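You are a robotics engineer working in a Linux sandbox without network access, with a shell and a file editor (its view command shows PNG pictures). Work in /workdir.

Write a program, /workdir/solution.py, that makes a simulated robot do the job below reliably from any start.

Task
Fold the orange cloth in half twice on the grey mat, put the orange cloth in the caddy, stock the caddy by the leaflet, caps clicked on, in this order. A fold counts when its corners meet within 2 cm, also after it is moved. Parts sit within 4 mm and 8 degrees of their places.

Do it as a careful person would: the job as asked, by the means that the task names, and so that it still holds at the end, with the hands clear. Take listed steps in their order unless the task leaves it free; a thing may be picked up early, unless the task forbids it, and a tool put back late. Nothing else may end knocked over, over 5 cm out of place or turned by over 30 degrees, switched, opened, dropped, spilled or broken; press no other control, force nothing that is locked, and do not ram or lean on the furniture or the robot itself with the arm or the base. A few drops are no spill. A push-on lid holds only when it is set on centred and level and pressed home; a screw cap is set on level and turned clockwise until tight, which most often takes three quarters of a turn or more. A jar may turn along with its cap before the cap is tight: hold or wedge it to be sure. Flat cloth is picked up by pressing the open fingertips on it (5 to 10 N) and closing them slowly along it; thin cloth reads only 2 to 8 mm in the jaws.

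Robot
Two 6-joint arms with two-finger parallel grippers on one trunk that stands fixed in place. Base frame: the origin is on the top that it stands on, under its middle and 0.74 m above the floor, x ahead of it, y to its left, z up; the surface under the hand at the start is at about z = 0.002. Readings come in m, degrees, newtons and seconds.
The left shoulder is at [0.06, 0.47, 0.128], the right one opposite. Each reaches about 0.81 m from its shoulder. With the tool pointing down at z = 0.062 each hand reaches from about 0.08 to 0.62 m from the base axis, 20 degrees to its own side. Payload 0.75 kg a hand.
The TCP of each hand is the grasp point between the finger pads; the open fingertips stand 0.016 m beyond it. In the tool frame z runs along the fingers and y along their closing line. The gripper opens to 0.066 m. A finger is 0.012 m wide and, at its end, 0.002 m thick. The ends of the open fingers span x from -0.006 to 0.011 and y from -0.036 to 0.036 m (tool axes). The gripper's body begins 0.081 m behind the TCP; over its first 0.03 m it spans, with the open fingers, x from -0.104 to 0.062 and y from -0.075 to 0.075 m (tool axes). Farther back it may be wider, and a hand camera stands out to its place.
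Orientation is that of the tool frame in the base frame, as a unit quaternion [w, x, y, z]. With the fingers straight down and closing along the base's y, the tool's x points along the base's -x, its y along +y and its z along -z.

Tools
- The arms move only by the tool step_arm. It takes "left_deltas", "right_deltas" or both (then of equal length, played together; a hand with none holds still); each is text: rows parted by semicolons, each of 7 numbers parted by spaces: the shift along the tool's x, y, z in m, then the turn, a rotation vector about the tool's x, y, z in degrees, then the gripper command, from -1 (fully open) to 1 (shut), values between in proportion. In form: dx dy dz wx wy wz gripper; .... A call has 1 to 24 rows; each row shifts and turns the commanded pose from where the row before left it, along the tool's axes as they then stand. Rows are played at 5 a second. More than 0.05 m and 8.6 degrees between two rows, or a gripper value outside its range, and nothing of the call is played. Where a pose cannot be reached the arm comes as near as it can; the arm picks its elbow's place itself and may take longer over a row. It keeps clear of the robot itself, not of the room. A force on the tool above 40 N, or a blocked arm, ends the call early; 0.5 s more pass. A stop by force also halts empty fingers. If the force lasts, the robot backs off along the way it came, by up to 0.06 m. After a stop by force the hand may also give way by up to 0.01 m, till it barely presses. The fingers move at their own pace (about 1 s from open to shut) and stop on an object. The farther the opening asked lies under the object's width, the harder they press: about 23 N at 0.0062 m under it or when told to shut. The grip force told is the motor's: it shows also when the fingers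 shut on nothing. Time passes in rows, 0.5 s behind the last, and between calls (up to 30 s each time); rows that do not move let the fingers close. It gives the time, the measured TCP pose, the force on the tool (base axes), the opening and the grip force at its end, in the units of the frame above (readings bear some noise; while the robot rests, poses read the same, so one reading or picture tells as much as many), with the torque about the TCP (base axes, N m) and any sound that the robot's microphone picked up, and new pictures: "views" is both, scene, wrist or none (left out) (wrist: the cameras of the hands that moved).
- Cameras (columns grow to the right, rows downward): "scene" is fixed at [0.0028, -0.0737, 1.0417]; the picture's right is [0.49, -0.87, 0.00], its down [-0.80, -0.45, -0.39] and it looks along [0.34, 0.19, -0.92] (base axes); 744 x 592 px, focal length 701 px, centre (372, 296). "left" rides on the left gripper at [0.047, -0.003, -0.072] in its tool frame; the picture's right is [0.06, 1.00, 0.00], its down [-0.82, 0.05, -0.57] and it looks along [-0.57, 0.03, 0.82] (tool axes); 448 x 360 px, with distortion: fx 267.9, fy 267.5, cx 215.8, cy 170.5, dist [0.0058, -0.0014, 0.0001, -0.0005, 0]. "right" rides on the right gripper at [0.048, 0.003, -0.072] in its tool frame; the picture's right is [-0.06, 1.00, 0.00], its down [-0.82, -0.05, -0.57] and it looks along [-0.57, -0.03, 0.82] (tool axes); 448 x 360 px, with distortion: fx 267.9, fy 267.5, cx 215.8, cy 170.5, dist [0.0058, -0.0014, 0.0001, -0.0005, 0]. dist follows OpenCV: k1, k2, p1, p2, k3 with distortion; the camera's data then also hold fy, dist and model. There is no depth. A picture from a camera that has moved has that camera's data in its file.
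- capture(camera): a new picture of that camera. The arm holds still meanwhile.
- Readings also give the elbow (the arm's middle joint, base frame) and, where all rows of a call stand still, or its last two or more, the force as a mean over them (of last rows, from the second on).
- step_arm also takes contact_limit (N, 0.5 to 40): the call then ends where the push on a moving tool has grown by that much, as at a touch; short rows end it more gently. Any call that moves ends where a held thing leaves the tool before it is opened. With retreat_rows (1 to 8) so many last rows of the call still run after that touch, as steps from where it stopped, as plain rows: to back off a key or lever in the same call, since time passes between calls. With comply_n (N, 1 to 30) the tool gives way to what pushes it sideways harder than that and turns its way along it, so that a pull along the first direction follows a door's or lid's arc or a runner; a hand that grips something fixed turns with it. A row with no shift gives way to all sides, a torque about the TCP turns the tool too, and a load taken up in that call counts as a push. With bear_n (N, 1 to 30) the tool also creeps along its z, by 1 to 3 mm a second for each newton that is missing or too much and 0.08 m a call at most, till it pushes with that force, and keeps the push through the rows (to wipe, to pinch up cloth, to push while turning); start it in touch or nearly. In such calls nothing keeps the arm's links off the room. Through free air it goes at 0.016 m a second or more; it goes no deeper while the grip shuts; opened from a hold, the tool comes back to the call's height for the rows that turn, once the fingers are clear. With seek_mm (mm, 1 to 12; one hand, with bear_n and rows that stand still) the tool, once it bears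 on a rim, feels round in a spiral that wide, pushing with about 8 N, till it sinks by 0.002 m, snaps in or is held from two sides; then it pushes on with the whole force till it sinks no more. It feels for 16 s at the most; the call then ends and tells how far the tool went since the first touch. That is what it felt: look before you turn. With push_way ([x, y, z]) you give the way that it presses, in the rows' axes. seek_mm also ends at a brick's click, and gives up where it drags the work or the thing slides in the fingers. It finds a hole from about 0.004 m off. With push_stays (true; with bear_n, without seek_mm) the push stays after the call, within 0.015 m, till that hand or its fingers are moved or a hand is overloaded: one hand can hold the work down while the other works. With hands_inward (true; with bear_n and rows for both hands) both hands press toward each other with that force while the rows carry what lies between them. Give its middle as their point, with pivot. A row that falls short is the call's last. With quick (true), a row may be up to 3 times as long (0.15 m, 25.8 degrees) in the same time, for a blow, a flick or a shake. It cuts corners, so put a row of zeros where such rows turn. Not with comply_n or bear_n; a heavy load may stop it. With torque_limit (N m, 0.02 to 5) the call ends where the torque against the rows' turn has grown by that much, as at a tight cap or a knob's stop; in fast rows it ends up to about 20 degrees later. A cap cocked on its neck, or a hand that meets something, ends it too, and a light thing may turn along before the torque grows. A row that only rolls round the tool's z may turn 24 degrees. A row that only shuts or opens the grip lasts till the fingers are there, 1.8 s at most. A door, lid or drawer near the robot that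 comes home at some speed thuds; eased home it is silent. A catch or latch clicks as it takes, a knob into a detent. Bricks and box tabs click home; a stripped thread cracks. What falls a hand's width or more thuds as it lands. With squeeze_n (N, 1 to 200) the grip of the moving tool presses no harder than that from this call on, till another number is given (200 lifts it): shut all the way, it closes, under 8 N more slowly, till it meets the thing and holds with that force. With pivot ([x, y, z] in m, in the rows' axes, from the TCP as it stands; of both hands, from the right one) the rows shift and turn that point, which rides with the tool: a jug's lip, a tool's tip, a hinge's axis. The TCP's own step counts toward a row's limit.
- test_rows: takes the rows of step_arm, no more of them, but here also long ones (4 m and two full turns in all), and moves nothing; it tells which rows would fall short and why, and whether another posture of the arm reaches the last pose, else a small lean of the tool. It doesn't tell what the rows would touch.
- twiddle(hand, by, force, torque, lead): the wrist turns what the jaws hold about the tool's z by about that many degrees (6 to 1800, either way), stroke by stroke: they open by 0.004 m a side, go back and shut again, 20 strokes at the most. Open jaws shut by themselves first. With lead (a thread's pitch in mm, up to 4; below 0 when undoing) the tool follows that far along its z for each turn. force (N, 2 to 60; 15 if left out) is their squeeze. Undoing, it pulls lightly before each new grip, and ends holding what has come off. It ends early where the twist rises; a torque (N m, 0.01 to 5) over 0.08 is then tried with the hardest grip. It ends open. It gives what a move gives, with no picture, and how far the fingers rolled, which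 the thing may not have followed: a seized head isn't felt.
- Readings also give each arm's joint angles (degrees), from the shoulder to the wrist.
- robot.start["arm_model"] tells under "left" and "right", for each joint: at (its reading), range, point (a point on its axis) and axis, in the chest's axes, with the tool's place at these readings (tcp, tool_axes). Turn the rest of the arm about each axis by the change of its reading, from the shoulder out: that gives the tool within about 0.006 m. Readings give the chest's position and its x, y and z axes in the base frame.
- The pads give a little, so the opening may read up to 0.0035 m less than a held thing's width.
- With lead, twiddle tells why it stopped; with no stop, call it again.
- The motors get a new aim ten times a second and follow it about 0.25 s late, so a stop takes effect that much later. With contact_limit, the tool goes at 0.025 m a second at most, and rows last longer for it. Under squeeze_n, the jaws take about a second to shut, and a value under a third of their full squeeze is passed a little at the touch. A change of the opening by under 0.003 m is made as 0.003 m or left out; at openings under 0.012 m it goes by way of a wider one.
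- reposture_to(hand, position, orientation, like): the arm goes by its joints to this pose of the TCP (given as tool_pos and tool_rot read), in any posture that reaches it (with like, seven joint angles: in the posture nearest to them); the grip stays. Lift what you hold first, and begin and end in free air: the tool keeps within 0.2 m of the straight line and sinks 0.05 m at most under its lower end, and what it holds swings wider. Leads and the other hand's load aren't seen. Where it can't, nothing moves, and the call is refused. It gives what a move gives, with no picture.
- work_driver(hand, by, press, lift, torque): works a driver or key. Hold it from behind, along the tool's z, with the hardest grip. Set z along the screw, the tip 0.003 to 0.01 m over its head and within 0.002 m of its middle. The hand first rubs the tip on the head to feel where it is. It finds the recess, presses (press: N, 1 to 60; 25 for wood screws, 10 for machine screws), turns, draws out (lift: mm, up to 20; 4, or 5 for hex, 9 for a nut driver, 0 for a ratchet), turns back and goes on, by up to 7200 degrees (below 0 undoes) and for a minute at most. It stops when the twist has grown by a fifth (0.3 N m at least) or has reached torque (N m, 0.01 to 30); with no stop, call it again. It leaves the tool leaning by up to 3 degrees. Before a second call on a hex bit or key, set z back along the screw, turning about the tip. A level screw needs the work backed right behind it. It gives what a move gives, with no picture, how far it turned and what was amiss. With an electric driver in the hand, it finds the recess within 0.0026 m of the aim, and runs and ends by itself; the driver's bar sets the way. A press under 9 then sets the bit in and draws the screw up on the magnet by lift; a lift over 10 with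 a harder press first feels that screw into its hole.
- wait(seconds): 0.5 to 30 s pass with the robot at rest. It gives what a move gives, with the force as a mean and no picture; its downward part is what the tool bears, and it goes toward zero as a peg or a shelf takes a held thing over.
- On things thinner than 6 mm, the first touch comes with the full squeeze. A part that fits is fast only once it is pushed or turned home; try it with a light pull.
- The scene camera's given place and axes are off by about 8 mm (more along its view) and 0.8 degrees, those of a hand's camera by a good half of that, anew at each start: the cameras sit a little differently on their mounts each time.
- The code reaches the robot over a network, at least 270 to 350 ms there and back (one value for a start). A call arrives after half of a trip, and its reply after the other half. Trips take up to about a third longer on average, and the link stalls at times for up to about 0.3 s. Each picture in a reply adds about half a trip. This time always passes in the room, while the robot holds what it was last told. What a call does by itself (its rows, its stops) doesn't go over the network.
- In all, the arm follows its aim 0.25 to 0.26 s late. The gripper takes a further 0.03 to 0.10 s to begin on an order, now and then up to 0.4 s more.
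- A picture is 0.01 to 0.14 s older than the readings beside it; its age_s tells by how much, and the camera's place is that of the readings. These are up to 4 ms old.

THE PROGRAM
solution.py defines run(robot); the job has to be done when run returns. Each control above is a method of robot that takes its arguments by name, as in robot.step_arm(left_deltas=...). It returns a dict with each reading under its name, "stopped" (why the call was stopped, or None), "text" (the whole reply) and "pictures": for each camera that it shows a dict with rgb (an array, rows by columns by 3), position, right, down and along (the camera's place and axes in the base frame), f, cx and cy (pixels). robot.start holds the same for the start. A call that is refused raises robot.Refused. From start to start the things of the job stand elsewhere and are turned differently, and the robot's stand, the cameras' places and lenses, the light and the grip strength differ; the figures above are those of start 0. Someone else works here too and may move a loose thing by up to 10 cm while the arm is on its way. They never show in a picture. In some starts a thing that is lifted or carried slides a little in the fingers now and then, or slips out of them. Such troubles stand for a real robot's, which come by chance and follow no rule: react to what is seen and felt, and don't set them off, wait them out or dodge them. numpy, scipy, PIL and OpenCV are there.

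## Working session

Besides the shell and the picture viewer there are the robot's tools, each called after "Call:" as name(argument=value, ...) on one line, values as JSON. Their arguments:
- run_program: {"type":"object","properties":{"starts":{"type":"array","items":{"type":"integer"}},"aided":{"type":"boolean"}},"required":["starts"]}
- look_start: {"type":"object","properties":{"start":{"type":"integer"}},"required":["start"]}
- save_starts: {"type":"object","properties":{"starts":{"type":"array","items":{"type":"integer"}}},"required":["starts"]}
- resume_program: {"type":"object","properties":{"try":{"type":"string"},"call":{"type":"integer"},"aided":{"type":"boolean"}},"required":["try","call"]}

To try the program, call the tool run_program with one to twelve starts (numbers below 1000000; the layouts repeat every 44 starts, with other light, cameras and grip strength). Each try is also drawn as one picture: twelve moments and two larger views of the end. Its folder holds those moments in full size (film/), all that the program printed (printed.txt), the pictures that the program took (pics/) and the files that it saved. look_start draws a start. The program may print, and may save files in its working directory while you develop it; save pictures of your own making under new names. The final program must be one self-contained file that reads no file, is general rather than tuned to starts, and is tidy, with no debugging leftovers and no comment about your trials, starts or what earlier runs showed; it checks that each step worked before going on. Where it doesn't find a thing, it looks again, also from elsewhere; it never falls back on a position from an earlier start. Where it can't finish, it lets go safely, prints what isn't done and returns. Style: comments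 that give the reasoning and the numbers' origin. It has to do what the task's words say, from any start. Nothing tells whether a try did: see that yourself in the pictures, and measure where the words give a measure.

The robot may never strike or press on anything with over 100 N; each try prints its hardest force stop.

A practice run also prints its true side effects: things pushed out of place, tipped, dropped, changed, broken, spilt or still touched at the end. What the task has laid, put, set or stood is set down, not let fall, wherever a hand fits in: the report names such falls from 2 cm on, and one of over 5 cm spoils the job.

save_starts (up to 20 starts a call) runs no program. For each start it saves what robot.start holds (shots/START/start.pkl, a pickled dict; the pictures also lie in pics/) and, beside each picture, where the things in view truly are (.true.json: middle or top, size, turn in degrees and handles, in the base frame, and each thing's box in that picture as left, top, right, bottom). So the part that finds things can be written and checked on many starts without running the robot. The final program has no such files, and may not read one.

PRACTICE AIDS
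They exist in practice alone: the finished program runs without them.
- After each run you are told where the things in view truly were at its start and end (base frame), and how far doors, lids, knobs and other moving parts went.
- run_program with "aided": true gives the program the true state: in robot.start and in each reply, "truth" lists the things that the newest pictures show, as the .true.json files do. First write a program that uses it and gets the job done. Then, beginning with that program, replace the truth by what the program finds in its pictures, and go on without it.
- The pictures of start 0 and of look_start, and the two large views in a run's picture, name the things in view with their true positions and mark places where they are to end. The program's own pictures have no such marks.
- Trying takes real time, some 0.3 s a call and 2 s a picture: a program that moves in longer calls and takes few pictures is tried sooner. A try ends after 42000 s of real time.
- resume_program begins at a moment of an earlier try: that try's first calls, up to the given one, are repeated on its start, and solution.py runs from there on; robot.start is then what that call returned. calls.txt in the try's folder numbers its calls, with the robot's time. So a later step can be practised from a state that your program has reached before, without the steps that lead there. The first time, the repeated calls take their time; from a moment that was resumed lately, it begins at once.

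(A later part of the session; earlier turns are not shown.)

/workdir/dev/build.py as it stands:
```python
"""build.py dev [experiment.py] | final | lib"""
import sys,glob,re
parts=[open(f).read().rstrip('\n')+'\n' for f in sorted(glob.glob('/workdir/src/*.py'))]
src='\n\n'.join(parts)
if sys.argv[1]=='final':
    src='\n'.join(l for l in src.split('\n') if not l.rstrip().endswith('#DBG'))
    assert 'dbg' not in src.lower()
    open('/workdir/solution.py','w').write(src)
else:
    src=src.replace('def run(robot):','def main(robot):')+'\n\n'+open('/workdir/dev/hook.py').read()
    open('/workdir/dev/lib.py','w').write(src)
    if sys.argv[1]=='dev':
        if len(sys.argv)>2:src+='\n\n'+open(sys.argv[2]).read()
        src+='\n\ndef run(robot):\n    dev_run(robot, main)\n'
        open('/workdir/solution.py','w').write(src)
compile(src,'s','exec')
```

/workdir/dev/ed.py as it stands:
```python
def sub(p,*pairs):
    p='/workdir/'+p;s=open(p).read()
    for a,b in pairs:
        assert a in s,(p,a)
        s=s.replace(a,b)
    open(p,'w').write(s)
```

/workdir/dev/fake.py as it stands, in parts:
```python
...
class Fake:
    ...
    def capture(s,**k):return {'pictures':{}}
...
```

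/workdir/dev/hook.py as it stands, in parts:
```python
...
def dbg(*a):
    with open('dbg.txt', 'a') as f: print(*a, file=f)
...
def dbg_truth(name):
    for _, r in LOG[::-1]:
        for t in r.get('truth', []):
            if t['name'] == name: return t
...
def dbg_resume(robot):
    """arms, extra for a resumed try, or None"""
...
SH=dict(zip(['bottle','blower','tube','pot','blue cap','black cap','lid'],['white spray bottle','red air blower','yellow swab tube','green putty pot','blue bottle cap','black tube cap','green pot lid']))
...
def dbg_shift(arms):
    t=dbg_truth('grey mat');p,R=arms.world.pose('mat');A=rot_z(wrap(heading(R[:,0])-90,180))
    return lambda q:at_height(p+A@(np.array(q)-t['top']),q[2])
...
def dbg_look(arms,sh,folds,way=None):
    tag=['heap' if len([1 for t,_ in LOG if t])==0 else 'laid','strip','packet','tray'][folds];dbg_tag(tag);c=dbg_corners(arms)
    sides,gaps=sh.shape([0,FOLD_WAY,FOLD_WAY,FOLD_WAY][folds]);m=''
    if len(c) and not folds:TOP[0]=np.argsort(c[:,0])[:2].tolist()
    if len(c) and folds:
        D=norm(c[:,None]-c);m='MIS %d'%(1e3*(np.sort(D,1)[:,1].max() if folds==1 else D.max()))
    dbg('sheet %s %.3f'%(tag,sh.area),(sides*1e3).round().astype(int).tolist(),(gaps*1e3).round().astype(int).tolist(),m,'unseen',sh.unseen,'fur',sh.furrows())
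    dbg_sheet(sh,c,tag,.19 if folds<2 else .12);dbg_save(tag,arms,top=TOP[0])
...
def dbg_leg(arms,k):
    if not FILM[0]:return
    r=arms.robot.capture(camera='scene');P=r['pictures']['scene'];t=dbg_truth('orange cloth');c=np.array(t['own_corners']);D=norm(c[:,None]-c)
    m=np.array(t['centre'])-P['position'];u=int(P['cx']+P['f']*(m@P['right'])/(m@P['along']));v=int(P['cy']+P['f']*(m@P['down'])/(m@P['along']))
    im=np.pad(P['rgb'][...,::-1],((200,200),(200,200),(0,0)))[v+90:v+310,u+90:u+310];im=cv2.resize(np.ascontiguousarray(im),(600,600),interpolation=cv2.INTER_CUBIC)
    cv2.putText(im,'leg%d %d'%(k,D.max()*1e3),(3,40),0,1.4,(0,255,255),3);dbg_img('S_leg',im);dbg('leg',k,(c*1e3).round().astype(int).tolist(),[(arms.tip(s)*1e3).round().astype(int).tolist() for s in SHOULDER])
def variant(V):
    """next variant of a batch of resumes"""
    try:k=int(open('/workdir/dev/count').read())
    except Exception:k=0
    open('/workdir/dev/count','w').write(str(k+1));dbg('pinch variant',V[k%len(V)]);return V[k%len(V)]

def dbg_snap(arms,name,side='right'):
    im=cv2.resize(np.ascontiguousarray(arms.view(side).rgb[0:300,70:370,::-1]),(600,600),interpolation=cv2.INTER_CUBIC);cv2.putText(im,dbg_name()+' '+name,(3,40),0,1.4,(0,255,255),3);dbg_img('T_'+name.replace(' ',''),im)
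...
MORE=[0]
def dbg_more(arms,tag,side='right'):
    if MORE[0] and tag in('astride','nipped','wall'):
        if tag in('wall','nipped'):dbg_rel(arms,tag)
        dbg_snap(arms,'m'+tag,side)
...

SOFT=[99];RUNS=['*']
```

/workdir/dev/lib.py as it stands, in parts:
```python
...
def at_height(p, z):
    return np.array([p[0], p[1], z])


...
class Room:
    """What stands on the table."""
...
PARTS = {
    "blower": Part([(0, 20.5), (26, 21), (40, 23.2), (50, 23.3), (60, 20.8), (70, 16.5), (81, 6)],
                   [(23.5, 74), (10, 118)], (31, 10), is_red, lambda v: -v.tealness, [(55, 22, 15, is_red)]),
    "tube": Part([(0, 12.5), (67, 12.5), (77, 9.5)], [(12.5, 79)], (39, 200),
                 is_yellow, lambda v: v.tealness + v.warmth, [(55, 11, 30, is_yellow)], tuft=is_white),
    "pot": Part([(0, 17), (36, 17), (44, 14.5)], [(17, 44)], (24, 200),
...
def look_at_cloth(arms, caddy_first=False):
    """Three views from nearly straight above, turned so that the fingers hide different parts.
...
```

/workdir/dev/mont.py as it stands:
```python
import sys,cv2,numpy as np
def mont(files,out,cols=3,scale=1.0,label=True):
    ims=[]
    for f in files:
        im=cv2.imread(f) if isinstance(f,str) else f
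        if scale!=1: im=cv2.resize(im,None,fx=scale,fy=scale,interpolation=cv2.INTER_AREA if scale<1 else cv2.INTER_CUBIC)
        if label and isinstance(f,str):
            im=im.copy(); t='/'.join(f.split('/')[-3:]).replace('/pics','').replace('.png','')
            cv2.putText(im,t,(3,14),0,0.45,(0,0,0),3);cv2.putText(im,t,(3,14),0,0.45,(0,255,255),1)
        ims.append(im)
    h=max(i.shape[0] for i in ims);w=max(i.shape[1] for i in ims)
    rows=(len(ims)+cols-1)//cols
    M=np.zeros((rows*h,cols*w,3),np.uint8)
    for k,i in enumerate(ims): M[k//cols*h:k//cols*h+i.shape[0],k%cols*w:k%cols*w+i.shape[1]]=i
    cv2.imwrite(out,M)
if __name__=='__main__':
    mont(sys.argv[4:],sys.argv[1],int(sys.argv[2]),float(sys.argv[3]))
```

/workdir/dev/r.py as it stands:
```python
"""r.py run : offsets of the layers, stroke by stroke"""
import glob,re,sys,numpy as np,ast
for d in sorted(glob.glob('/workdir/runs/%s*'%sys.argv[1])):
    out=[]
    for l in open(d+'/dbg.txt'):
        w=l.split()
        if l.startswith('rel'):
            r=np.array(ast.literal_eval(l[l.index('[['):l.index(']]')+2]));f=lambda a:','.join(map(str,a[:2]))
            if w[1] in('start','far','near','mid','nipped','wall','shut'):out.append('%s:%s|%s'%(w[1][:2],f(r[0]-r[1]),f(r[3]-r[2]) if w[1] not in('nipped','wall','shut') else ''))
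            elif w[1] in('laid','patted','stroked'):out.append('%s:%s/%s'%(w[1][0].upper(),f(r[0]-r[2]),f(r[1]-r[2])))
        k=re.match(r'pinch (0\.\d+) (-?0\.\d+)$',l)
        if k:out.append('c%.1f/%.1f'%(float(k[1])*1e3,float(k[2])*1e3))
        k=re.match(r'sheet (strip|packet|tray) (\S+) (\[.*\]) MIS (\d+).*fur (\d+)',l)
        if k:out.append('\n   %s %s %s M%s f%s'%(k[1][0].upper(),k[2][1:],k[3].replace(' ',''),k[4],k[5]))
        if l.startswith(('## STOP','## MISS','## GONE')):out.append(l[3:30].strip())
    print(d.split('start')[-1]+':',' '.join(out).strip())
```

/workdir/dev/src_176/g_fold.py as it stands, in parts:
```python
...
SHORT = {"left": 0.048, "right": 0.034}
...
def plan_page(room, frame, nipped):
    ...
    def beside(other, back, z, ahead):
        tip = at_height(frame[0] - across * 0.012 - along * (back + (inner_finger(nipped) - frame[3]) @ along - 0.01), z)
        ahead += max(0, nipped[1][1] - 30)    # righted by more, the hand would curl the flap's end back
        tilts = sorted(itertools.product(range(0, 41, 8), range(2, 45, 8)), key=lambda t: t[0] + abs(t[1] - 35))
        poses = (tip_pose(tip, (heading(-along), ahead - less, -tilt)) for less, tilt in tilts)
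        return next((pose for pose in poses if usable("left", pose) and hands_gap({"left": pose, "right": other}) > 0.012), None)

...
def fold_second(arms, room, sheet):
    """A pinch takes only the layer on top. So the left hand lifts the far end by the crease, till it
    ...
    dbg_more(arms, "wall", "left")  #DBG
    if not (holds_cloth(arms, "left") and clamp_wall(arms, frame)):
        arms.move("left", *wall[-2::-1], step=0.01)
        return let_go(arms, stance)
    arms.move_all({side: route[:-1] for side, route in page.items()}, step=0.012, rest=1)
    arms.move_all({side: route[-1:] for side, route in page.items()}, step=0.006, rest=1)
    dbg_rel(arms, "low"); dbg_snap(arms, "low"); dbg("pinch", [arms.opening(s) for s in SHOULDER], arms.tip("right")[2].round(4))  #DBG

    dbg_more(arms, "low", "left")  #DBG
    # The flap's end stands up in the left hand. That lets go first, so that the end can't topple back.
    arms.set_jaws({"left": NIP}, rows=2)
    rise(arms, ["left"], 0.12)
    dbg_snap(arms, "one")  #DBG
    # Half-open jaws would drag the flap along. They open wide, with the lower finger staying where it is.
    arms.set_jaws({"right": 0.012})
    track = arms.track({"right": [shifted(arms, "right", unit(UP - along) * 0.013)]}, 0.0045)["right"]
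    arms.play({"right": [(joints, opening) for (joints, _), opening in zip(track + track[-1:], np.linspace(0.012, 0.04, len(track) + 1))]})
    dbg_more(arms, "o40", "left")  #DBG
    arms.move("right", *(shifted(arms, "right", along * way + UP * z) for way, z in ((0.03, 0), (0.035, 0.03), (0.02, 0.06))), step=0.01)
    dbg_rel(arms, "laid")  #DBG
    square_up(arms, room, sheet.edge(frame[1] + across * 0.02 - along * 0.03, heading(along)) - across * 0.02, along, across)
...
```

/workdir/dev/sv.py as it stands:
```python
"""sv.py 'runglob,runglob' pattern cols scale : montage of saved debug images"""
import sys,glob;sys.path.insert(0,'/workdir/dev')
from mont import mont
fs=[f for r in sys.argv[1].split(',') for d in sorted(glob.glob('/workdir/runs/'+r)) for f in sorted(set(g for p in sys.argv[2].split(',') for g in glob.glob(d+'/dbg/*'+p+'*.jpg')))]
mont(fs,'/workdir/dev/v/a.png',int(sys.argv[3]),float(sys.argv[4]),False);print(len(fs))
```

```bash
cd /workdir; cat src/g_cloth.py src/f_sheet.py
```

```text
# ---------------------------------------------------------------------------------------------
# Handling the cloth
# ---------------------------------------------------------------------------------------------

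PINCH = 0.032       # a narrower pinch raises too low a pleat to hold
NIP = 0.026         # wide enough to straddle a crease
WIDE_NIP = 0.05     # and the corner of a packet
FOLD_WAY = 84       # about the heading that the first crease faces; both hands then reach both of its ends
# Shut fingers read less than 0.0005 when empty, 0.0012 on one layer and 0.002 or more on two.
ONE_LAYER, TWO_LAYERS = 0.001, 0.0018
LEANS = range(-30, 46, 5)
BANKS = (0, -15, 15, -30, 30, -45, 45)


def raised(stance, z):
    """Poses with the lowest corner of the fingertips, which are 0.01 wide, at this height."""
    return {side: tip_pose(at_height(tip, z + 0.005 * abs(np.sin(np.radians(angles[1])))), angles)
            for side, (tip, angles) in stance.items()}


def one_step(poses):
    return {side: [pose] for side, pose in poses.items()}


def shifted(arms, side, shift):
    p, R = arms.pose(side)
    return p + shift, R


def rise(arms, sides, height=0.05):
    return arms.move_all({side: [shifted(arms, side, UP * 0.02), shifted(arms, side, UP * height)]
                          for side in sides}, step=0.012)


def downward(arms, side, force=5):
    """The options with which a call presses straight down; 5 N take hold of cloth."""
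    return {"bear_n": force, "push_way": (-arms.pose(side)[1][2]).round(4).tolist()}


def lower(arms, stance, top):
    """Bring the fingertips to just over the cloth; the arms are too stiff to go further unfelt."""
    arms.move_all(one_step(raised(stance, top + 0.012)), step=0.01, rest=1)
    arms.settle(raised(stance, top + 0.008), 0.0015)
    arms.move_all(one_step(raised(stance, top + 0.004)), rest=1)


def come_down(arms, sheet, stance, opening, top=CLOTH_Z, mend=None):
    """Lower the hands after a close look. Gives their stance, or None if they are not over the cloth.

    mend(view, tip) gives the shift that the close view asks of a hand.
    """
    arms.jaws.update(dict.fromkeys(stance, opening))
    travel(arms, raised(stance, top + 0.05), look=True)
    mended = {}
    for side, (tip, angles) in stance.items():
        view = arms.view(side)
        shift = mend(view, tip) if mend else 0
        if shift is None or norm((arms.tip(side) - tip)[:2]) > 0.03 or not sheet.still_in(view, tip):
            dbg("## GONE")  #DBG
            return None
        mended[side] = tip + shift, angles
    lower(arms, mended, top)
    return mended


def rub(arms, side, place, opening, force, shift=None):
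    """Press the fingertips on the cloth, draw them along if there is a shift, and lift them off."""
    arms.jaws[side] = opening
    arms.move(side, raised({side: place}, 0.045)[side])
    lower(arms, {side: place}, 0.008)
    arms.play({side: [(arms.joints(side), opening)] * 7}, **downward(arms, side, force))
    if shift is not None:
        track = arms.track({side: [shifted(arms, side, shift)]}, 0.003)[side]
        arms.play({side: track + track[-1:] * 2}, **downward(arms, side, force))
    rise(arms, [side])


def holds_cloth(arms, side):
    return arms.opening(side) > ONE_LAYER


def pinch(arms, side, place, inward, top, least):
    """Press and shut the lowered fingers. If they read less than least, the edge has slid out and they try further in."""
    (tip, angles), opening = place, arms.jaws[side]
    for attempt in range(3):
        if attempt:
            arms.jaws[side] = opening
            rise(arms, [side], 0.025)
            lower(arms, {side: (tip + toward(inward) * 0.003 * attempt, angles)}, top)
        arms.play({side: [(arms.joints(side), opening)] * 5}, squeeze_n=200, **downward(arms, side))
        # Under a limit to their squeeze the jaws shut within the one row.
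        arms.play({side: [(arms.joints(side), 0)]}, squeeze_n=20, **downward(arms, side))
        dbg("pinch", side, arms.opening(side))  #DBG
        if arms.opening(side) > least:
            break


def shut_shifting(arms, side, shift, **options):
    """Shut the jaws while the hand shifts. It starts a row ahead, as the arm follows later than the jaws."""
    rows = int((arms.jaws[side] + 0.002) / 0.0072) + 1
    track = arms.track({side: [shifted(arms, side, shift)]}, norm(shift) / rows)[side]
    openings = np.linspace(arms.jaws[side], 0.013, len(track))
    arms.play({side: [(joints, opening) for (joints, _), opening in zip(track, openings)]}, squeeze_n=200, **options)
    arms.play({side: [(arms.joints(side), 0)]}, squeeze_n=20, **options)


def nip(arms, side, inward, force=3):
    """Take a crease that the lowered fingers straddle. Says whether they hold it.

    The hand goes inward as the jaws close, so the finger on the cloth stays put and drags no layer
    over another.
    """
    arms.play({side: [(arms.joints(side), arms.jaws[side])] * 5}, squeeze_n=200, **downward(arms, side, force))
    shut_shifting(arms, side, inward * (arms.jaws[side] / 2 + 0.001), **downward(arms, side, force))
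    return holds_cloth(arms, side)


def lift(arms, stance):
    """Lift the pinched cloth a little. Says whether all hands hold it; if not, all let go."""
    if all(holds_cloth(arms, side) for side in stance):
        arms.move_all(one_step(raised(stance, 0.04)), step=0.008, tied=True)
        if all(holds_cloth(arms, side) for side in stance):
            return True
    dbg("## MISS", [arms.opening(side) for side in stance])  #DBG
    arms.move_all(one_step(raised(stance, 0.014)), step=0.008, tied=True)
    let_go(arms, stance)
    return False


def take(arms, sheet, stance, opening, top=CLOTH_Z, at_hems=False):
    """Come down, pinch and lift. Says whether all hands hold the cloth."""
    # The camera looks aslant, so it places a flat hem well but not the raised corners of a heap.
    stance = come_down(arms, sheet, stance, opening, top, sheet.shift_in if at_hems else None)
    if not stance:
        return False
    for side, place in stance.items():
        # For a fold it takes a whole pleat; on half of one the cloth hangs askew.
        pinch(arms, side, place, heading(sheet.middle - place[0]), top, TWO_LAYERS if at_hems else ONE_LAYER)
    return lift(arms, stance)


def let_go(arms, sides, opening=0.026):
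    arms.set_jaws(dict.fromkeys(sides, opening), rows=2)
    rise(arms, sides)


def swung(before, after):
    """Routes from stance to stance. Two hands go round their middle, which keeps the cloth taut."""
    steps = np.linspace(0, 1, 7)
    routes = {side: between(side, tip_pose(*before[side]), tip_pose(*after[side]), steps) for side in after}
    if len(routes) == 2:
        tips = [np.array([p + R @ TIP for p, R in routes[side]]) for side in SHOULDER]
        lines = tips[0] - tips[1]
        slack = (np.linspace(norm(lines[0]), norm(lines[-1]), len(steps)) - norm(lines))[:, None] * unit(lines)
        for side, sign in zip(SHOULDER, (1, -1)):
            routes[side] = [(p + sign * gap / 2, R) for (p, R), gap in zip(routes[side], slack)]
    return {side: route[1:] for side, route in routes.items()}


def lay(arms, plan, opening=0.026):
    """Follow a plan of plan_laying() and let go. If one hand loses the cloth, the other lays it down."""
    paces = [(0.015, 2), (0.015, 4)] + [(0.012, 0)] * (len(plan) - 4) + [(0.006, 1)]   # the rests calm its swing
    for k, (step, rest) in enumerate(paces, 1):
        routes = swung(plan[1], plan[2]) if k == 2 else {side: [tip_pose(*place)] for side, place in plan[k].items()}
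        if not (arms.move_all(routes, step=step, rest=rest, tied=True)
                or arms.move_all({side: route[-1:] for side, route in routes.items()}, step=step, rest=rest, tied=True)):
            dbg("## STOP", arms.reply["stopped"])  #DBG
            break
        dbg_leg(arms, k)  #DBG
    dbg("laid with", [arms.opening(side) for side in plan[0]], [arms.reply[side + "_contact_force"] for side in plan[0]])  #DBG
    let_go(arms, plan[0], opening)


def corner_choices(corner, along, across):
    """Pinches at a corner with the pleat along one edge, so that it sends no wave into the cloth."""
    tip = corner + toward(along) * 0.009 + toward(across) * (PINCH / 2 + 0.004)
    return [(2 * abs(off), tip, (along + flip + off, lean, 0))
            for flip in (0, 180) for off in range(-48, 49, 8) for lean in LEANS]


def edge_choices(edge, inward):
    """Pinches whose pleat runs inward from an edge."""
    return [(3 * abs(off), edge + toward(inward) * 0.01, (inward + flip + off, lean, 0))
            for flip in (0, 180) for off in (0, -6, 6, -12, 12) for lean in LEANS]


def carried(room, before, tips, yaws):
    """The next stance: at these places, at about these yaws and tilted as need be.

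    No wrist may pass the end of its range: it would roll back the long way and wring the cloth.
    """
    choices = {}
    for side, (_, (yaw, *tilt)) in before.items():
        roll = wrist_roll(side, before[side]) - (yaws[side] - yaw)
        places = [(2 * abs(off) + np.hypot(lean - tilt[0], bank - tilt[1]), tips[side], (yaws[side] + off, lean, bank))
                  for off in (0, -12, 12, -24, 24) for lean in LEANS for bank in {tilt[1], *BANKS}]
        choices[side] = [choice for choice in places if abs(wrist_roll(side, choice[1:]) - roll) < 130]
    return best_stance(room, choices, 0)


def glide(length, drag):
    """Stops (way still to go, height) that brush a hanging cloth's hem on the mat and lay it down.

    The hands go further than they sink, by drag, which sweeps the hem back and pulls it straight.
    """
    return [(length + drag, length + 0.02), (length - 0.025, length - 0.03), (0.012, 0.03), (0, 0.014)]


def plan_laying(room, choices, opening, ends, turns, way, stops):
    """Stances that pinch the cloth, lift it straight up, turn it and go along way to the ends, or None."""
    for stance in good_stances(room, choices, opening, (0, 0.05)):
        yaws = {side: angles[0] for side, (_, angles) in stance.items()}
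        legs = [({side: at_height(tip, stops[0][1]) for side, (tip, _) in stance.items()}, yaws)]
        legs += [({side: at_height(end - toward(way) * back, z) for side, end in ends.items()},
                  {side: yaws[side] + turns[side] for side in stance}) for back, z in stops]
        plan = [stance]
        for tips, turned in legs:
            plan.append(plan[-1] and carried(room, plan[-1], tips, turned))
        dbg_plan(plan)  #DBG
        if plan[-1]:
            return plan
    return None
# ---------------------------------------------------------------------------------------------
# Seeing the cloth
# ---------------------------------------------------------------------------------------------

SIDE = 0.278        # of the cloth, as it measures lying flat
CLOTH_Z = 0.004     # the top of one layer on the mat


class Sheet:
    """The cloth's outline as the views show it at the height of an edge that lies on the mat."""

    @classmethod
    def seen_in(cls, views, middle, z=CLOTH_Z):
        """The largest orange thing round this place, or None."""
        grid = Map(middle - 0.36, middle + 0.36, 0.001)
        seen = [view.sees(grid.points(z)) for view in views]
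        share, light = (sum(grid.warp(view, image, z)[0] * own for view, image, own in zip(views, images, seen))
                        / np.maximum(np.sum(seen, 0), 1)
                        for images in ([view.orange() for view in views], [view.light for view in views]))
        found = blobs(share > 0.5, 5000)
        dbg_views(views)  #DBG
        return cls(grid, ndimage.binary_fill_holes(found[0]), share, light, np.any(seen, 0)) if found else None

    def __init__(self, grid, mask, share, light, seen):
        self.grid, self.mask, self.share, self.light, self.seen = grid, mask, share, light, seen
        self.unseen = np.sum(grow(mask, 3) & ~seen)
        self.area = self.mask.sum() * self.grid.cell ** 2 / SIDE ** 2
        self.middle = self.grid.to_table(np.argwhere(self.mask).mean(0)[::-1], 0)
        rim = max(cv2.findContours(self.mask.astype(np.uint8), cv2.RETR_EXTERNAL, cv2.CHAIN_APPROX_NONE)[0], key=len)
        self.yaw = cv2.minAreaRect(rim)[2]
        # The outline runs anticlockwise, with a point for each mm.
        rim = ndimage.gaussian_filter1d(rim[::-1, 0].astype(float), 1, 0, mode="wrap")
        run = np.r_[0, np.cumsum(norm(np.diff(rim, axis=0)))]
        self.rim = self.grid.to_table(np.stack([np.interp(np.arange(run[-1]), run, c) for c in rim.T], 1), 0)

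    def taut(self):
        """The same with its hollows bridged, as where a hem bows up between its corners."""
        hull = cv2.convexHull(cv2.findNonZero(self.mask.astype(np.uint8)))
        mask = cv2.fillConvexPoly(np.zeros(self.mask.shape, np.uint8), hull, 1) > 0
        return Sheet(self.grid, mask, self.share, self.light, self.seen)

    def furrows(self):
        """The square mm of dark lines on its face, as a wavy or tangled top layer casts them."""
        face = ndimage.distance_transform_edt(self.mask) > 18     # the layers' own edges lie nearer to the outline
        return np.sum((ndimage.grey_closing(self.light, 15) - self.light)[face] > 0.15)

    def border(self, way):
        """The straight line along the side that faces about this way, as (point, outward heading)."""
        way += wrap(self.yaw - way, 90)
        offsets = self.rim - self.middle
        out, along = offsets @ toward(way), offsets @ toward(way + 90)
        keep = (out > 0) & (np.abs(along) < 0.75 * np.abs(along).max())
        fit = least_squares(lambda line: line[0] + line[1] * along[keep] - out[keep], [np.median(out[keep]), 0],
                            loss="cauchy", f_scale=0.001).x
        return self.middle + toward(way) * fit[0], way - np.degrees(np.arctan(fit[1]))

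    def frame(self, way):
        """Where the four borders meet, anticlockwise from the corner ahead and to the left."""
        lines = [self.border(way + 90 * k) for k in range(4)]
        normals = np.array([toward(h)[:2] for _, h in lines])
        reach = np.array([p @ toward(h) for p, h in lines])
        return np.array([at_height(np.linalg.solve(normals[[k, k - 3]], reach[[k, k - 3]]), 0) for k in range(4)])

    def shape(self, way):
        """The frame's sides, and how far each of its corners lies off the outline."""
        frame = self.frame(way)
        return norm(frame - np.roll(frame, -1, 0)), np.array([norm(self.nearest(p) - p) for p in frame])

    def shift_in(self, view, near):
        """How a close view has the straight edge at this place shifted, or None if it is not there."""
        along = unit(np.roll(self.rim, -3, 0) - np.roll(self.rim, 3, 0))
        points = self.rim + UP * CLOTH_Z
        keep = np.flatnonzero((norm(self.rim - at_height(near, 0)) < 0.05) & view.sees(points))[::2]
        points, outward = points[keep], np.cross(along[keep], UP)
        i, found, _ = view.find_edges(points, along[keep], outward, -view.tealness, 18, 0.15)
        beyond = ((view.on_plane(found, CLOTH_Z) - points[i]) * outward[i]).sum(1)
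        if len(i) == 0 or np.sum(np.abs(beyond - np.median(beyond)) < 0.003) < 0.35 * len(keep):
            return None
        dbg("shift %.1f" % (np.median(beyond) * 1e3), np.sum(np.abs(beyond - np.median(beyond)) < 0.003), len(keep))  #DBG
        return unit(outward.sum(0)) * np.median(beyond)

    def still_in(self, view, near):
        """Whether a close view has most of the cloth round this place where it was."""
        points = self.grid.points(CLOTH_Z)[::2, ::2]
        inside = grow(self.mask, -5)[::2, ::2] & (norm(points - near) < 0.035) & view.sees(points)
        orange = sample(view.orange(), view.pixels(points[inside]), 0, False) > 0
        dbg("still", orange.sum(), inside.sum())  #DBG
        return orange.sum() >= 0.6 * inside.sum()

    def nearest(self, p):
        return self.rim[np.argmin(norm(self.rim - at_height(p, 0)))]

    def edge(self, p, way):
        """Where a line from p leaves the cloth, as a mean over the width of a pinch."""
        offsets = self.rim - at_height(p, 0)
        near = (np.abs(offsets @ toward(way + 90)) < 0.016) & (offsets @ toward(way) > 0)
        return at_height(p, 0) + toward(way) * np.median(offsets[near] @ toward(way))

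    def peaks(self):
        """Points of the outline that may be corners: (doubt, index in the outline, inward heading).

        A corner that lies free is sharp, square and at the same place in all views; the end of a
        fold is blunter, and as it stands higher the views disagree about it.
        """
        def chords(mm):
            return [unit(np.roll(self.rim, -sign * mm, 0) - self.rim) for sign in (1, -1)]

        def angles(mm):
            ahead, behind = chords(mm)
            return np.degrees(np.arctan2(np.cross(ahead, behind)[:, 2], (ahead * behind).sum(1))) % 360

        fine, mid, coarse = angles(5), angles(11), angles(22)
        disputed = ndimage.uniform_filter(4 * self.share * (1 - self.share), 21)
        result = []
        for k in np.flatnonzero((mid == ndimage.minimum_filter1d(mid, 31, mode="wrap")) & (mid < 145)):
            doubt = max(0, fine[k] - 105) + abs(mid[k] - 92) / 2 + abs(coarse[k] - 88) / 2
            doubt += 200 * sample(disputed, self.grid.to_cells(self.rim[k:k + 1]))[0]
            result.append((doubt, k, heading(sum(chords(22))[k])))
        return sorted(result)

    def hems(self):
        """Pairs of peaks that may be the ends of one hem, as (doubt, [(corner, along the hem, across it)] * 2).

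        Between neighbouring corners the outline is no longer than the hem and winds little; on
        its way to the opposite corner it has to get round a third one.
        """
        ways = np.roll(self.rim, -8, 0) - np.roll(self.rim, 8, 0)
        ways = np.degrees(np.arctan2(ways[:, 1], ways[:, 0]))
        winding = np.abs(wrap(np.roll(ways, -1) - ways))
        result = []
        for (doubt, i, inward), (other_doubt, j, other_inward) in itertools.permutations(self.peaks()[:8], 2):
            between_them = np.arange(i, i + (j - i) % len(self.rim)) % len(self.rim)
            chord = self.rim[j] - self.rim[i]
            if 0.1 < norm(chord) < SIDE + 0.012 and len(between_them) < 0.55 * len(self.rim):
                ends = (self.rim[i], inward - 45, inward + 45), (self.rim[j], other_inward + 45, other_inward - 45)
                askew = abs(wrap(ends[0][1] - heading(chord))) + abs(wrap(ends[1][1] - heading(-chord)))
                doubts = (doubt, other_doubt, askew / 6, winding[between_them[18:-18]].sum() / 5,
                          max(0, len(between_them) - 1000 * SIDE) / 2, 300 * max(0, 0.18 - norm(chord)))
                dbg_hem(ends, doubts)  #DBG
                result.append((sum(doubts), ends))
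        return sorted(result, key=lambda hem: hem[0])


def caddy_side(world):
    """How far right the caddy reaches."""
    return world.point("caddy", box_points(BLOCK[0], TRAY[1], 1))[:, 1].min()


def work_place(world):
    """Where the cloth is spread: as far left as the mat, the caddy and the right hand's reach allow."""
    x, y, _ = world.pose("mat")[0]
    return np.array([x - 0.035, min(0.03, y + MAT_HALF[0] - 0.004, caddy_side(world) - 0.02) - SIDE / 2 - 0.016, 0])


def look_at_cloth(arms, caddy_first=False):
    """Three views from nearly straight above, turned so that the fingers hide different parts.

    If they miss some of the cloth, more are added from round about.
    """
    arms.jaws.update(dict.fromkeys(SHOULDER, FULL_OPENING))
    place, tray, views = work_place(arms.world), arms.world.point("caddy", TRAY_MIDDLE), []
    on_mat = [("right", place + [*offset, 0]) for offset in ((0.03, 0), (0.03, 0.1), (0, -0.12), (-0.08, 0.03))]
    at_caddy = [("left", tray + [*offset, 0]) for offset in ((0, 0), (-0.1, -0.08))]
    for side, target in at_caddy + on_mat if caddy_first else on_mat + at_caddy:
        others, fresh = {other: PARKED[other] for other in SHOULDER if other != side}, []
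        for turn in (60, 0, -60):
            poses = (looking_at(target, heading(target - SHOULDER[side]) + turn, lean, 0.245) for lean in (-20, -10, 0))
            pose = next((pose for pose in poses if reachable(side, *pose)), None)
            if pose:
                travel(arms, {side: pose, **({} if fresh else others)}, look=True)
                fresh.append(arms.view(side))
        arms.world.adjust(fresh, ("mat", "caddy"), CLOSE)
        views += fresh
        sheet = views and Sheet.seen_in(views, target)
        if sheet and sheet.unseen < 150:
            break
    if not sheet:
        raise Trouble("the cloth was not found")
    return sheet
```

```bash
cd /workdir; python dev/r.py 177 | cut -c1-250; grep -B3 -A1 BEND runs/177_start162/dbg.txt | cut -c1-200 | head -12
```

```text
145: S .534 [142,284,147,280][4,4,6,0] M10 f0 st:10,-4|4,-3 c2.4/2.4 sh:3,-3| L:13,12/14,24 P:13,12/15,23 S:13,8/14,10 S:14,6/15,9 S:14,4/15,7 S:14,4/15,7 
   P .274 [155,139,138,146][11,1,4,2] M18 f608 
   T .264 [148,140,138,144][6,5,4,9] M13 f0
146: S .534 [142,286,146,281][0,4,7,0] M12 f0 st:6,-4|4,-6 c2.2/2.4 sh:1,1| L:-9,21/-9,26 P:-11,25/-10,29 S:-10,22/-9,38 S:-8,21/-8,39 S:-8,20/-8,40 
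   P .261 [151,132,146,140][9,2,4,5] M54 f1542 STOP the cloth does not lie 
   S .525 [139,281,144,284][1,4,3,2] M7 f0 st:3,-3|5,1 c2.2/1.9 sh:16,-20| c2.2/2.6 sh:5,-4| L:-6,28/8,47 P:-2,31/8,45 S:1,19/10,37 
   P .249 [148,133,142,129][1,7,3,4] M42 f1375 STOP the cloth does not lie 
   S .527 [135,285,147,286][1,3,6,3] M20 f0 st:8,-3|-7,15 c2.2/2.4 sh:-2,-4| L:-2,23/-2,23 P:-1,23/1,20 S:4,15/-3,5 S:3,13/-3,3 S:3,12/-4,1 S:3,11/-3,0 
   P .257 [141,135,146,139][5,4,3,5] M17 f257 
   T .259 [145,139,140,139][4,4,3,8] M17 f0
147: S .539 [144,284,147,287][0,6,7,1] M8 f0 st:8,-5|-4,-4 c2.2/1.9 sh:10,-53| c2.2/1.9 sh:11,-48| 
   P .517 [137,283,145,276][1,5,5,4] M278 f74 st:-7,2|-5,2 c2.2/2.2 sh:-11,-5| L:-10,-1/1,9 P:-9,-1/3,8 S:-9,-3/3,5 
   P .272 [140,140,152,142][3,6,5,4] M14 f49 
   T .269 [143,148,143,140][4,9,3,2] M17 f0
148: S .532 [139,283,148,283][1,2,6,1] M9 f0 st:8,-4|2,-2 c2.3/2.7 sh:-2,-1| L:-3,-10/-3,-6 P:-3,-10/-3,-6 
   P .277 [144,143,147,147][2,6,6,3] M12 f0 
   T .271 [155,153,134,138][2,19,4,1] M25 f0
150: S .539 [140,289,147,285][5,9,4,1] M14 f0 st:8,6|7,12 c2.1/2.3 sh:7,6| L:1,3/3,18 P:0,1/3,18 S:-1,-3/2,10 
   P .277 [144,143,147,148][2,8,4,5] M14 f0 
   T .257 [148,147,132,136][6,9,3,9] M16 f5
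151: MISS [0.0, 0.0019] 
   S .532 [139,282,148,285][1,3,2,2] M9 f21 st:9,1|-7,7 c2.1/2.3 sh:8,4| L:3,13/-11,16 P:5,10/-4,7 S:5,3/-4,1 S:3,-8/-4,-1 STOP the corners of the sec 
   S .526 [139,280,147,284][3,2,10,1] M16 f0 st:5,-5|-7,13 c2.3/2.3 sh:5,1| L:-5,13/-2,16 P:-3,11/-1,16 S:-5,7/-3,9 S:-5,4/-3,5 S:-4,3/-4,3 S:-4,1/-4,2 
   P .261 [141,140,143,137][4,4,5,2] M17 f42 
   T .257 [145,139,139,140][6,2,5,6] M15 f0
152: S .545 [145,295,148,281][0,5,17,6] M20 f62 STOP the cloth does not lie MISS [0.0, 0.0016] 
   S .530 [142,287,143,284][0,7,7,1] M21 f0 st:17,12|2,4 c2.3/2.4 sh:19,19| L:-5,-2/-14,24 P:0,-3/-12,23 
   P .267 [141,142,146,146][10,6,7,7] M29 f0 
   T .261 [146,152,134,138][7,6,6,8] M28 f0
157: S .524 [140,286,142,280][1,2,5,0] M13 f0 st:12,6|-2,7 c2.2/2.8 sh:9,7| L:3,17/-4,26 P:3,16/-4,29 S:3,9/-4,17 S:4,6/-4,13 S:5,4/-4,11 S:6,4/-3,10 
   P .268 [146,139,141,145][3,2,5,3] M11 f0 
   T .260 [147,137,139,142][4,6,1,6] M12 f0
159: S .538 [142,283,145,288][4,4,4,2] M9 f4 st:8,-2|8,1 c1.9/2.6 sh:0,1| L:12,10/16,19 P:13,10/17,20 S:14,6/17,10 S:15,4/17,6 S:17,2/18,6 S:17,2/18,5 
   P .284 [156,138,144,153][6,3,5,4] M19 f0 
   T .264 [141,143,142,143][3,3,5,6] M7 f0
160: S .538 [141,283,149,282][4,2,8,1] M11 f0 st:10,-2|3,0 c2.5/2.9 sh:6,2| L:2,8/3,13 P:3,8/4,13 S:2,5/5,7 S:2,1/4,4 S:2,1/5,3 S:2,1/5,3 
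   P .266 [142,144,143,139][1,2,7,2] M9 f0 
   T .261 [141,141,142,141][2,2,3,6] M9 f0
162: S .533 [140,285,146,284][2,2,5,1] M7 f0 st:4,-2|1,-5 c2.2/2.4 sh:2,0| L:-7,-3/-5,2 P:-7,-3/-4,1 S:-6,-5/-5,-3 S:-6,-5/-5,-4 
   P .271 [145,142,145,142][1,4,4,4] M11 f0 
   T .262 [149,142,137,138][7,3,2,2] M12 f0
163: S .533 [141,285,148,281][1,2,12,1] M12 f0 st:6,-9|0,-4 c2.1/3.0 sh:-4,-6| L:-4,2/0,4 P:-2,1/1,3 S:-2,-1/1,1 S:-1,-3/2,-1 
   P .267 [141,134,146,147][2,1,5,2] M7 f0
true [-1.1 -0.7 -0. ] 0 
343  871 l n24 [0.3424 0.0912 0.1727] e [-0.4  1.1 -1.3  0.4  0.4  0.2] F [-3.6, 6.1, -4.0] op 0.0324 33.1  
344  873 l n8 [0.4073 0.0381 0.1598] e [-0.6  1.2  2.3 -0.   0.1  0.2] F [-0.8, 1.6, 1.6] op 0.0324 33.1  
## BEND left 90.3
346  879 l n10 [0.4068 0.0392 0.165 ] e [-1.2  2.4  7.5 -0.4 -0.3  0.2] F [-0.3, -0.6, 1.0] op 0.0324 32.5  
--
## RESULT pot [2.5 1.3 2. ] 0 caddy [0.372, 0.11] -10.0
## lid
saved prelid 361 901.7
## BEND left 90.0
363  909 l n14 [ 0.1483 -0.0754  0.1594] e [-0.1  1.  -1.1  0.4  0.3  0.3] F [-0.6, 1.4, 1.1] op 0.066 0.1  
## BEND left 90.3
```

```bash
cd /workdir; cat > dev/q6.py <<'E'
import glob,re,ast,numpy as np
rows=[]
for f in sorted(glob.glob('runs/1[2-7]*/dbg.txt')):
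    prev=None
    for l in open(f):
        k=re.match(r'sheet (packet|tray) (\S+) (\[.*?\]) (\[.*?\]) MIS (\d+).*fur (\d+)',l)
        if k:
            if k[1]=='tray' and prev is not None:rows.append((int(k[5]),prev,f.split('/')[1].replace('start',''),float(k[2]),ast.literal_eval(k[3]),ast.literal_eval(k[4]),int(k[6])))
            prev=int(k[5]) if k[1]=='packet' else None
print(len(rows))
for r in sorted(rows,key=lambda r:-r[0])[:26]:print(*r)
print('good with largest gap')
for r in sorted([r for r in rows if r[0]<20],key=lambda r:-max(r[5]))[:8]:print(*r)
a=np.array([(r[1],r[0]) for r in rows if r[1]<20]);print(len(a),np.sort(a[:,1]-a[:,0]))
E
python dev/q6.py
```

```text
52
29 30 171_113 0.261 [143, 139, 142, 140] [2, 5, 2, 4] 0
28 29 177_152 0.261 [146, 152, 134, 138] [7, 6, 6, 8] 0
27 22 148_105 0.264 [166, 149, 132, 138] [20, 21, 3, 4] 721
26 23 169_64 0.263 [156, 143, 134, 141] [10, 5, 7, 3] 29
25 12 177_148 0.271 [155, 153, 134, 138] [2, 19, 4, 1] 0
24 23 170_64 0.282 [157, 150, 132, 154] [14, 6, 3, 8] 0
23 22 170_27 0.271 [139, 152, 146, 141] [1, 9, 7, 8] 0
21 23 148_105 0.265 [142, 147, 140, 141] [6, 5, 4, 4] 0
21 17 157_108 0.275 [155, 148, 140, 139] [7, 8, 3, 4] 0
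21 26 170_58 0.261 [150, 148, 128, 140] [8, 4, 4, 2] 84
20 27 157_64 0.266 [150, 142, 138, 141] [3, 4, 3, 7] 0
18 16 170_108 0.264 [154, 149, 131, 138] [5, 10, 3, 4] 0
18 11 176_140 0.27 [146, 147, 141, 142] [6, 8, 4, 3] 0
17 16 152_97 0.26 [145, 143, 137, 140] [3, 3, 5, 3] 0
17 16 176_137 0.26 [147, 142, 138, 140] [3, 6, 2, 10] 0
17 17 177_146 0.259 [145, 139, 140, 139] [4, 4, 3, 8] 0
17 14 177_147 0.269 [143, 148, 143, 140] [4, 9, 3, 2] 0
16 10 147_102 0.263 [148, 143, 132, 144] [5, 7, 4, 3] 1
16 17 157_58 0.258 [141, 135, 147, 142] [5, 0, 10, 8] 0
16 14 157_67 0.261 [142, 142, 143, 139] [2, 2, 6, 7] 0
16 14 177_150 0.257 [148, 147, 132, 136] [6, 9, 3, 9] 5
15 15 147_100 0.257 [144, 139, 141, 140] [3, 5, 2, 11] 0
15 16 147_105 0.266 [143, 148, 140, 141] [4, 8, 3, 4] 0
15 15 148_90 0.259 [142, 146, 134, 142] [5, 2, 6, 6] 0
15 15 148_97 0.262 [142, 142, 141, 142] [2, 4, 4, 6] 0
15 15 171_105 0.264 [150, 143, 138, 137] [4, 8, 2, 3] 0
good with largest gap
10 9 169_94 0.256 [142, 139, 140, 143] [4, 2, 4, 17] 0
5 5 171_94 0.251 [141, 141, 138, 137] [2, 2, 4, 14] 0
14 33 147_94 0.257 [146, 142, 135, 140] [4, 6, 2, 12] 0
14 13 176_133 0.261 [152, 138, 136, 140] [12, 2, 1, 3] 0
12 12 176_138 0.265 [144, 149, 141, 139] [6, 6, 6, 12] 0
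15 15 147_100 0.257 [144, 139, 141, 140] [3, 5, 2, 11] 0
14 15 176_136 0.261 [152, 139, 136, 140] [4, 6, 1, 11] 0
11 13 147_101 0.259 [146, 143, 139, 137] [2, 6, 3, 10] 0
42 [-12  -5  -3  -2  -2  -2  -1  -1  -1  -1  -1   0   0   0   0   0   0   0
   0   0   1   1   1   1   1   1   1   1   1   1   1   2   2   2   2   2
   2   3   4   6   7  13]
```

```bash
cd /workdir; grep -E "^cloth" runs/177_start148/dbg.txt | tail -2 | cut -c1-100; python dev/sv.py '177*1[45][682]' S_strip,S_packet,S_tray 6 .38
```

```text
cloth [[204, -131, 5], [194, -125, 8], [198, -126, 9], [204, -129, 3]] 0.26 0.027 sides [ 3 12  4  9
cloth [[397, 91, 9], [378, 106, 10], [382, 107, 11], [398, 91, 7]] 0.27 0.024 sides [ 2 24  4 23] di
14
```

View /workdir/dev/v/a.png

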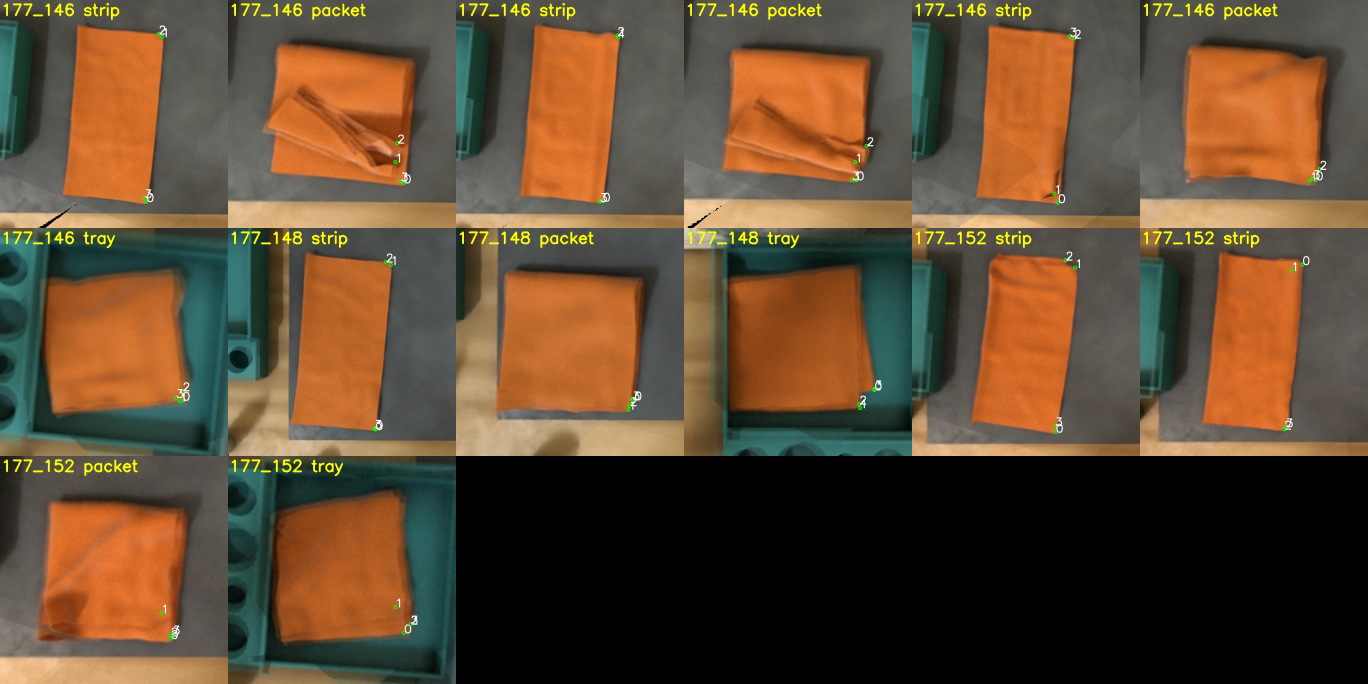

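```bash
cd /workdir; for f in runs/17[0167]_*/dbg.txt; do echo -n "${f:5:3}_${f##*start} " | sed 's/.dbg.txt//'; grep -E "^(theta|rel start|sheet packet)" $f | grep -A2 "rel start" | grep -v "rel start\|--" | sed 's/sheet packet.*MIS/ M/; s/unseen.*fur/f/; s/theta //; s/ R .*//' | tr '\n' ' ' | cut -c1-200; echo; done | grep -E ", (3[0-9]|4[0-9]), " ; python dev/sv.py '177*146' T_down,T_low,T_one 6 .38
```

```text
170_108 [-5, 30, -10] 12/-34 5/-34 -2/-33 -6/-33 -7/-25 -6/-17  M 16 f 0 
170_58 [-5, 40, -5] 21/-33 14/-34 6/-34 2/-34 1/-34 2/-26  M 26 f 280 
170_64 [-4, 35, -10] 17/-33 10/-34 2/-34 -1/-33 -1/-25 -1/-17  M 23 f 442 
176_132 [-4, 30, -10] 12/-34 5/-34 -2/-33 -6/-33 -15/-31 -13/-8  M 12 f 857 
176_139 [-4, 30, -10] 12/-34 5/-34 -2/-33 -6/-33 -7/-33 -7/-25  M 14 f 0 
177_146 [-14, 40, -5] 22/-32 15/-33 7/-34 3/-34 2/-34 2/-26  M 54 f 1542 [-14, 40, -5] 22/-32 15/-33 7/-34 3/-34 2/-34 2/-26  M 42 f 1375 [-14, 45, 0] 27/-31 20/-33 12/-34 7/-42 7/-34 7/-26  M 17 f 257 
177_148 [-4, 30, -10] 12/-34 5/-34 -2/-33 -6/-33 -7/-33 -7/-25  M 12 f 0 
177_150 [-5, 30, -15] 12/-34 5/-34 -2/-33 -6/-33 -7/-33 -6/-17  M 14 f 0 
177_152 [-5, 30, -10] 11/-34 4/-34 -3/-33 -7/-33 -7/-25 -6/-17  M 29 f 0 
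177_159 [-4, 30, -10] 12/-33 5/-34 -2/-33 -6/-33 -7/-33 -6/-17  M 19 f 0 
177_162 [-25, 35, -15] 17/-33 10/-34 2/-34 -1/-33 -2/-33 -2/-33  M 11 f 0 
10
```

View /workdir/dev/v/a.png

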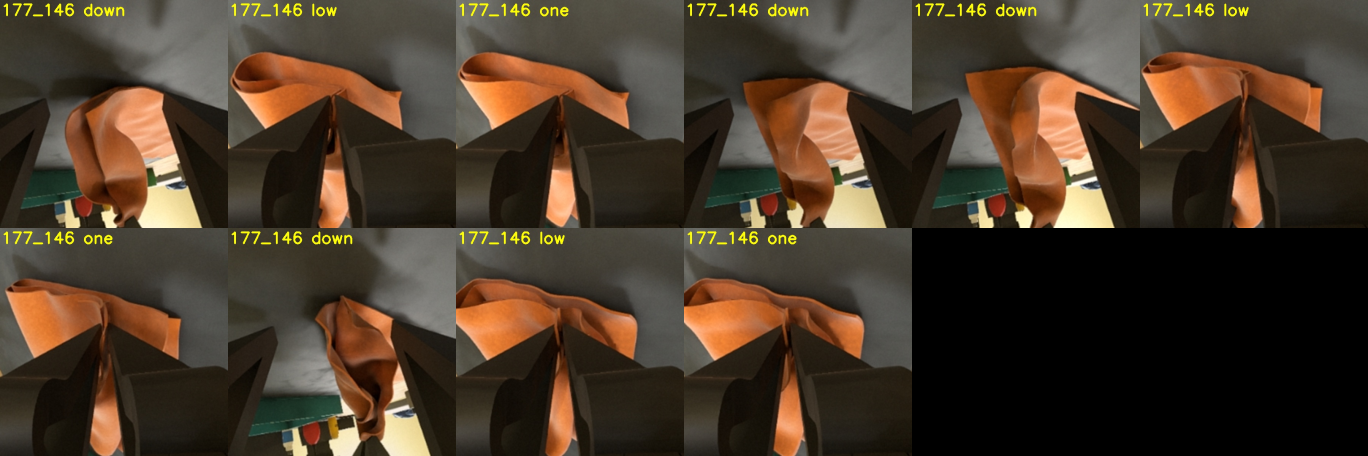

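```bash
cd /workdir; ls runs/177_start146 | grep strip; python - <<'E'
import sys;sys.path.insert(0,'dev')
from ed import sub
sub('src/g_fold.py',('''        tilts = sorted(itertools.product(range(0, 41, 8)''','''        ahead += VAR.get("ahead", 0) * min(1, (0.2 - back) / 0.09)  #DBG
        tilts = sorted(itertools.product(range(0, 41, 8)'''),
('''    dbg_more(arms, "low", "left")  #DBG
''','''    dbg_more(arms, "low", "left"); dbg_leg(arms, 1)  #DBG
'''),('''    dbg_snap(arms, "one")  #DBG''','''    dbg_snap(arms, "one"); dbg_leg(arms, 2)  #DBG'''))
sub('dev/hook.py',("SOFT=[99];","VAR={};SOFT=[99];"),("tag in('astride','nipped','wall')","tag in('astride','nipped','wall','low','o40')"))
E
cat > dev/x71.py <<'E'
def main(robot):
    arms,extra=dbg_resume(robot);room=Room(arms.world)
    v=eval(open('/workdir/dev/var.txt').read());VAR.update(variant(v));SHORT['left']=VAR.get('short',SHORT['left'])
    robot.capture(camera='scene');f=dbg_shift(arms)
    room.feet={n:at_height(f(dbg_truth(SH[n])['centre']),0) for n in PARTS if dbg_truth(SH[n])}
    sheet=look_at_cloth(arms);dbg_look(arms,sheet,1);MORE[0]=1
    try:fold_second(arms,room,sheet)
    except Trouble as e:dbg('## STOP',e)
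    sheet=look_at_cloth(arms);dbg_look(arms,sheet,2)
E
echo "[{}, {'ahead':30}, {'short':.034}]" > dev/var.txt; echo 0 > dev/count; python dev/build.py dev dev/x71.py
```

```text
state_strip_112.pkl
state_strip_361.pkl
state_strip_677.pkl
```

```bash
cd /workdir; sed -i 's/MORE\[0\]=1$/MORE[0]=FILM[0]=1/' dev/x71.py; sed -i "s/^def main(robot):/def main(robot):\n    RUNS[0]='177_*'/" dev/x71.py; python dev/build.py dev dev/x71.py
```

```text
(no output)
```

Call:
resume_program(try="177_start146", call=112, aided=true)

```text
start 146: the program ran to its end; ended at 468 s after 77 calls; force stops 0; side effects: none; picture: runs/182_start146/film.png
truly, at the start (base frame, m): orange cloth middle [0.43, -0.206, 0.019], its own corners [[0.321, -0.177, 0.003], [0.379, -0.245, 0.003], [0.508, -0.305, 0.003], [0.496, -0.087, 0.004]], 39% lying open; grey mat top [0.375, -0.145, 0.002], turned -90.0 degrees; caddy top [0.391, 0.095, 0.006], turned 175.0 degrees; white spray bottle middle [0.225, 0.374, 0.048], turned 158.0 degrees; red air blower middle [0.207, 0.256, 0.059], turned -168.0 degrees; yellow swab tube middle [0.145, 0.233, 0.039], turned -52.0 degrees; green putty pot middle [0.122, 0.07, 0.022], turned -161.0 degrees; blue bottle cap middle [0.506, 0.376, 0.015], turned -136.0 degrees; black tube cap middle [0.437, 0.395, 0.009], turned -132.0 degrees; green pot lid middle [0.277, 0.302, 0.008], turned -104.0 degrees; leaflet middle [0.644, 0.285, 0.133], turned -90.0 degrees; teal cleaning caddy middle [0.394, 0.126, 0.018], turned 175.0 degrees
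truly, at the end (base frame, m): orange cloth middle [0.271, -0.136, 0.007], its own corners [[0.202, -0.196, 0.006], [0.202, -0.197, 0.011], [0.202, -0.197, 0.013], [0.207, -0.194, 0.003]], 25% lying open; grey mat top [0.375, -0.145, 0.002], turned -90.0 degrees; caddy top [0.391, 0.095, 0.006], turned 175.0 degrees; white spray bottle middle [0.225, 0.374, 0.048], turned 158.0 degrees; red air blower middle [0.207, 0.256, 0.059], turned -168.0 degrees; yellow swab tube middle [0.145, 0.233, 0.039], turned -52.0 degrees; green putty pot middle [0.122, 0.07, 0.022], turned -161.0 degrees; blue bottle cap middle [0.506, 0.376, 0.015], turned -136.0 degrees; black tube cap middle [0.437, 0.395, 0.009], turned -132.0 degrees; green pot lid middle [0.277, 0.302, 0.008], turned -104.0 degrees; teal cleaning caddy middle [0.394, 0.126, 0.018], turned 175.0 degrees; yellow data lead middle [0.33, -0.453, 0.002]; red data lead middle [0.233, -0.453, 0.002]; leaflet middle [0.644, 0.285, 0.133], turned -90.0 degrees; blue data lead middle [0.427, -0.453, 0.002]; yellow data plug middle [0.306, -0.545, 0.004], turned 90.0 degrees
```

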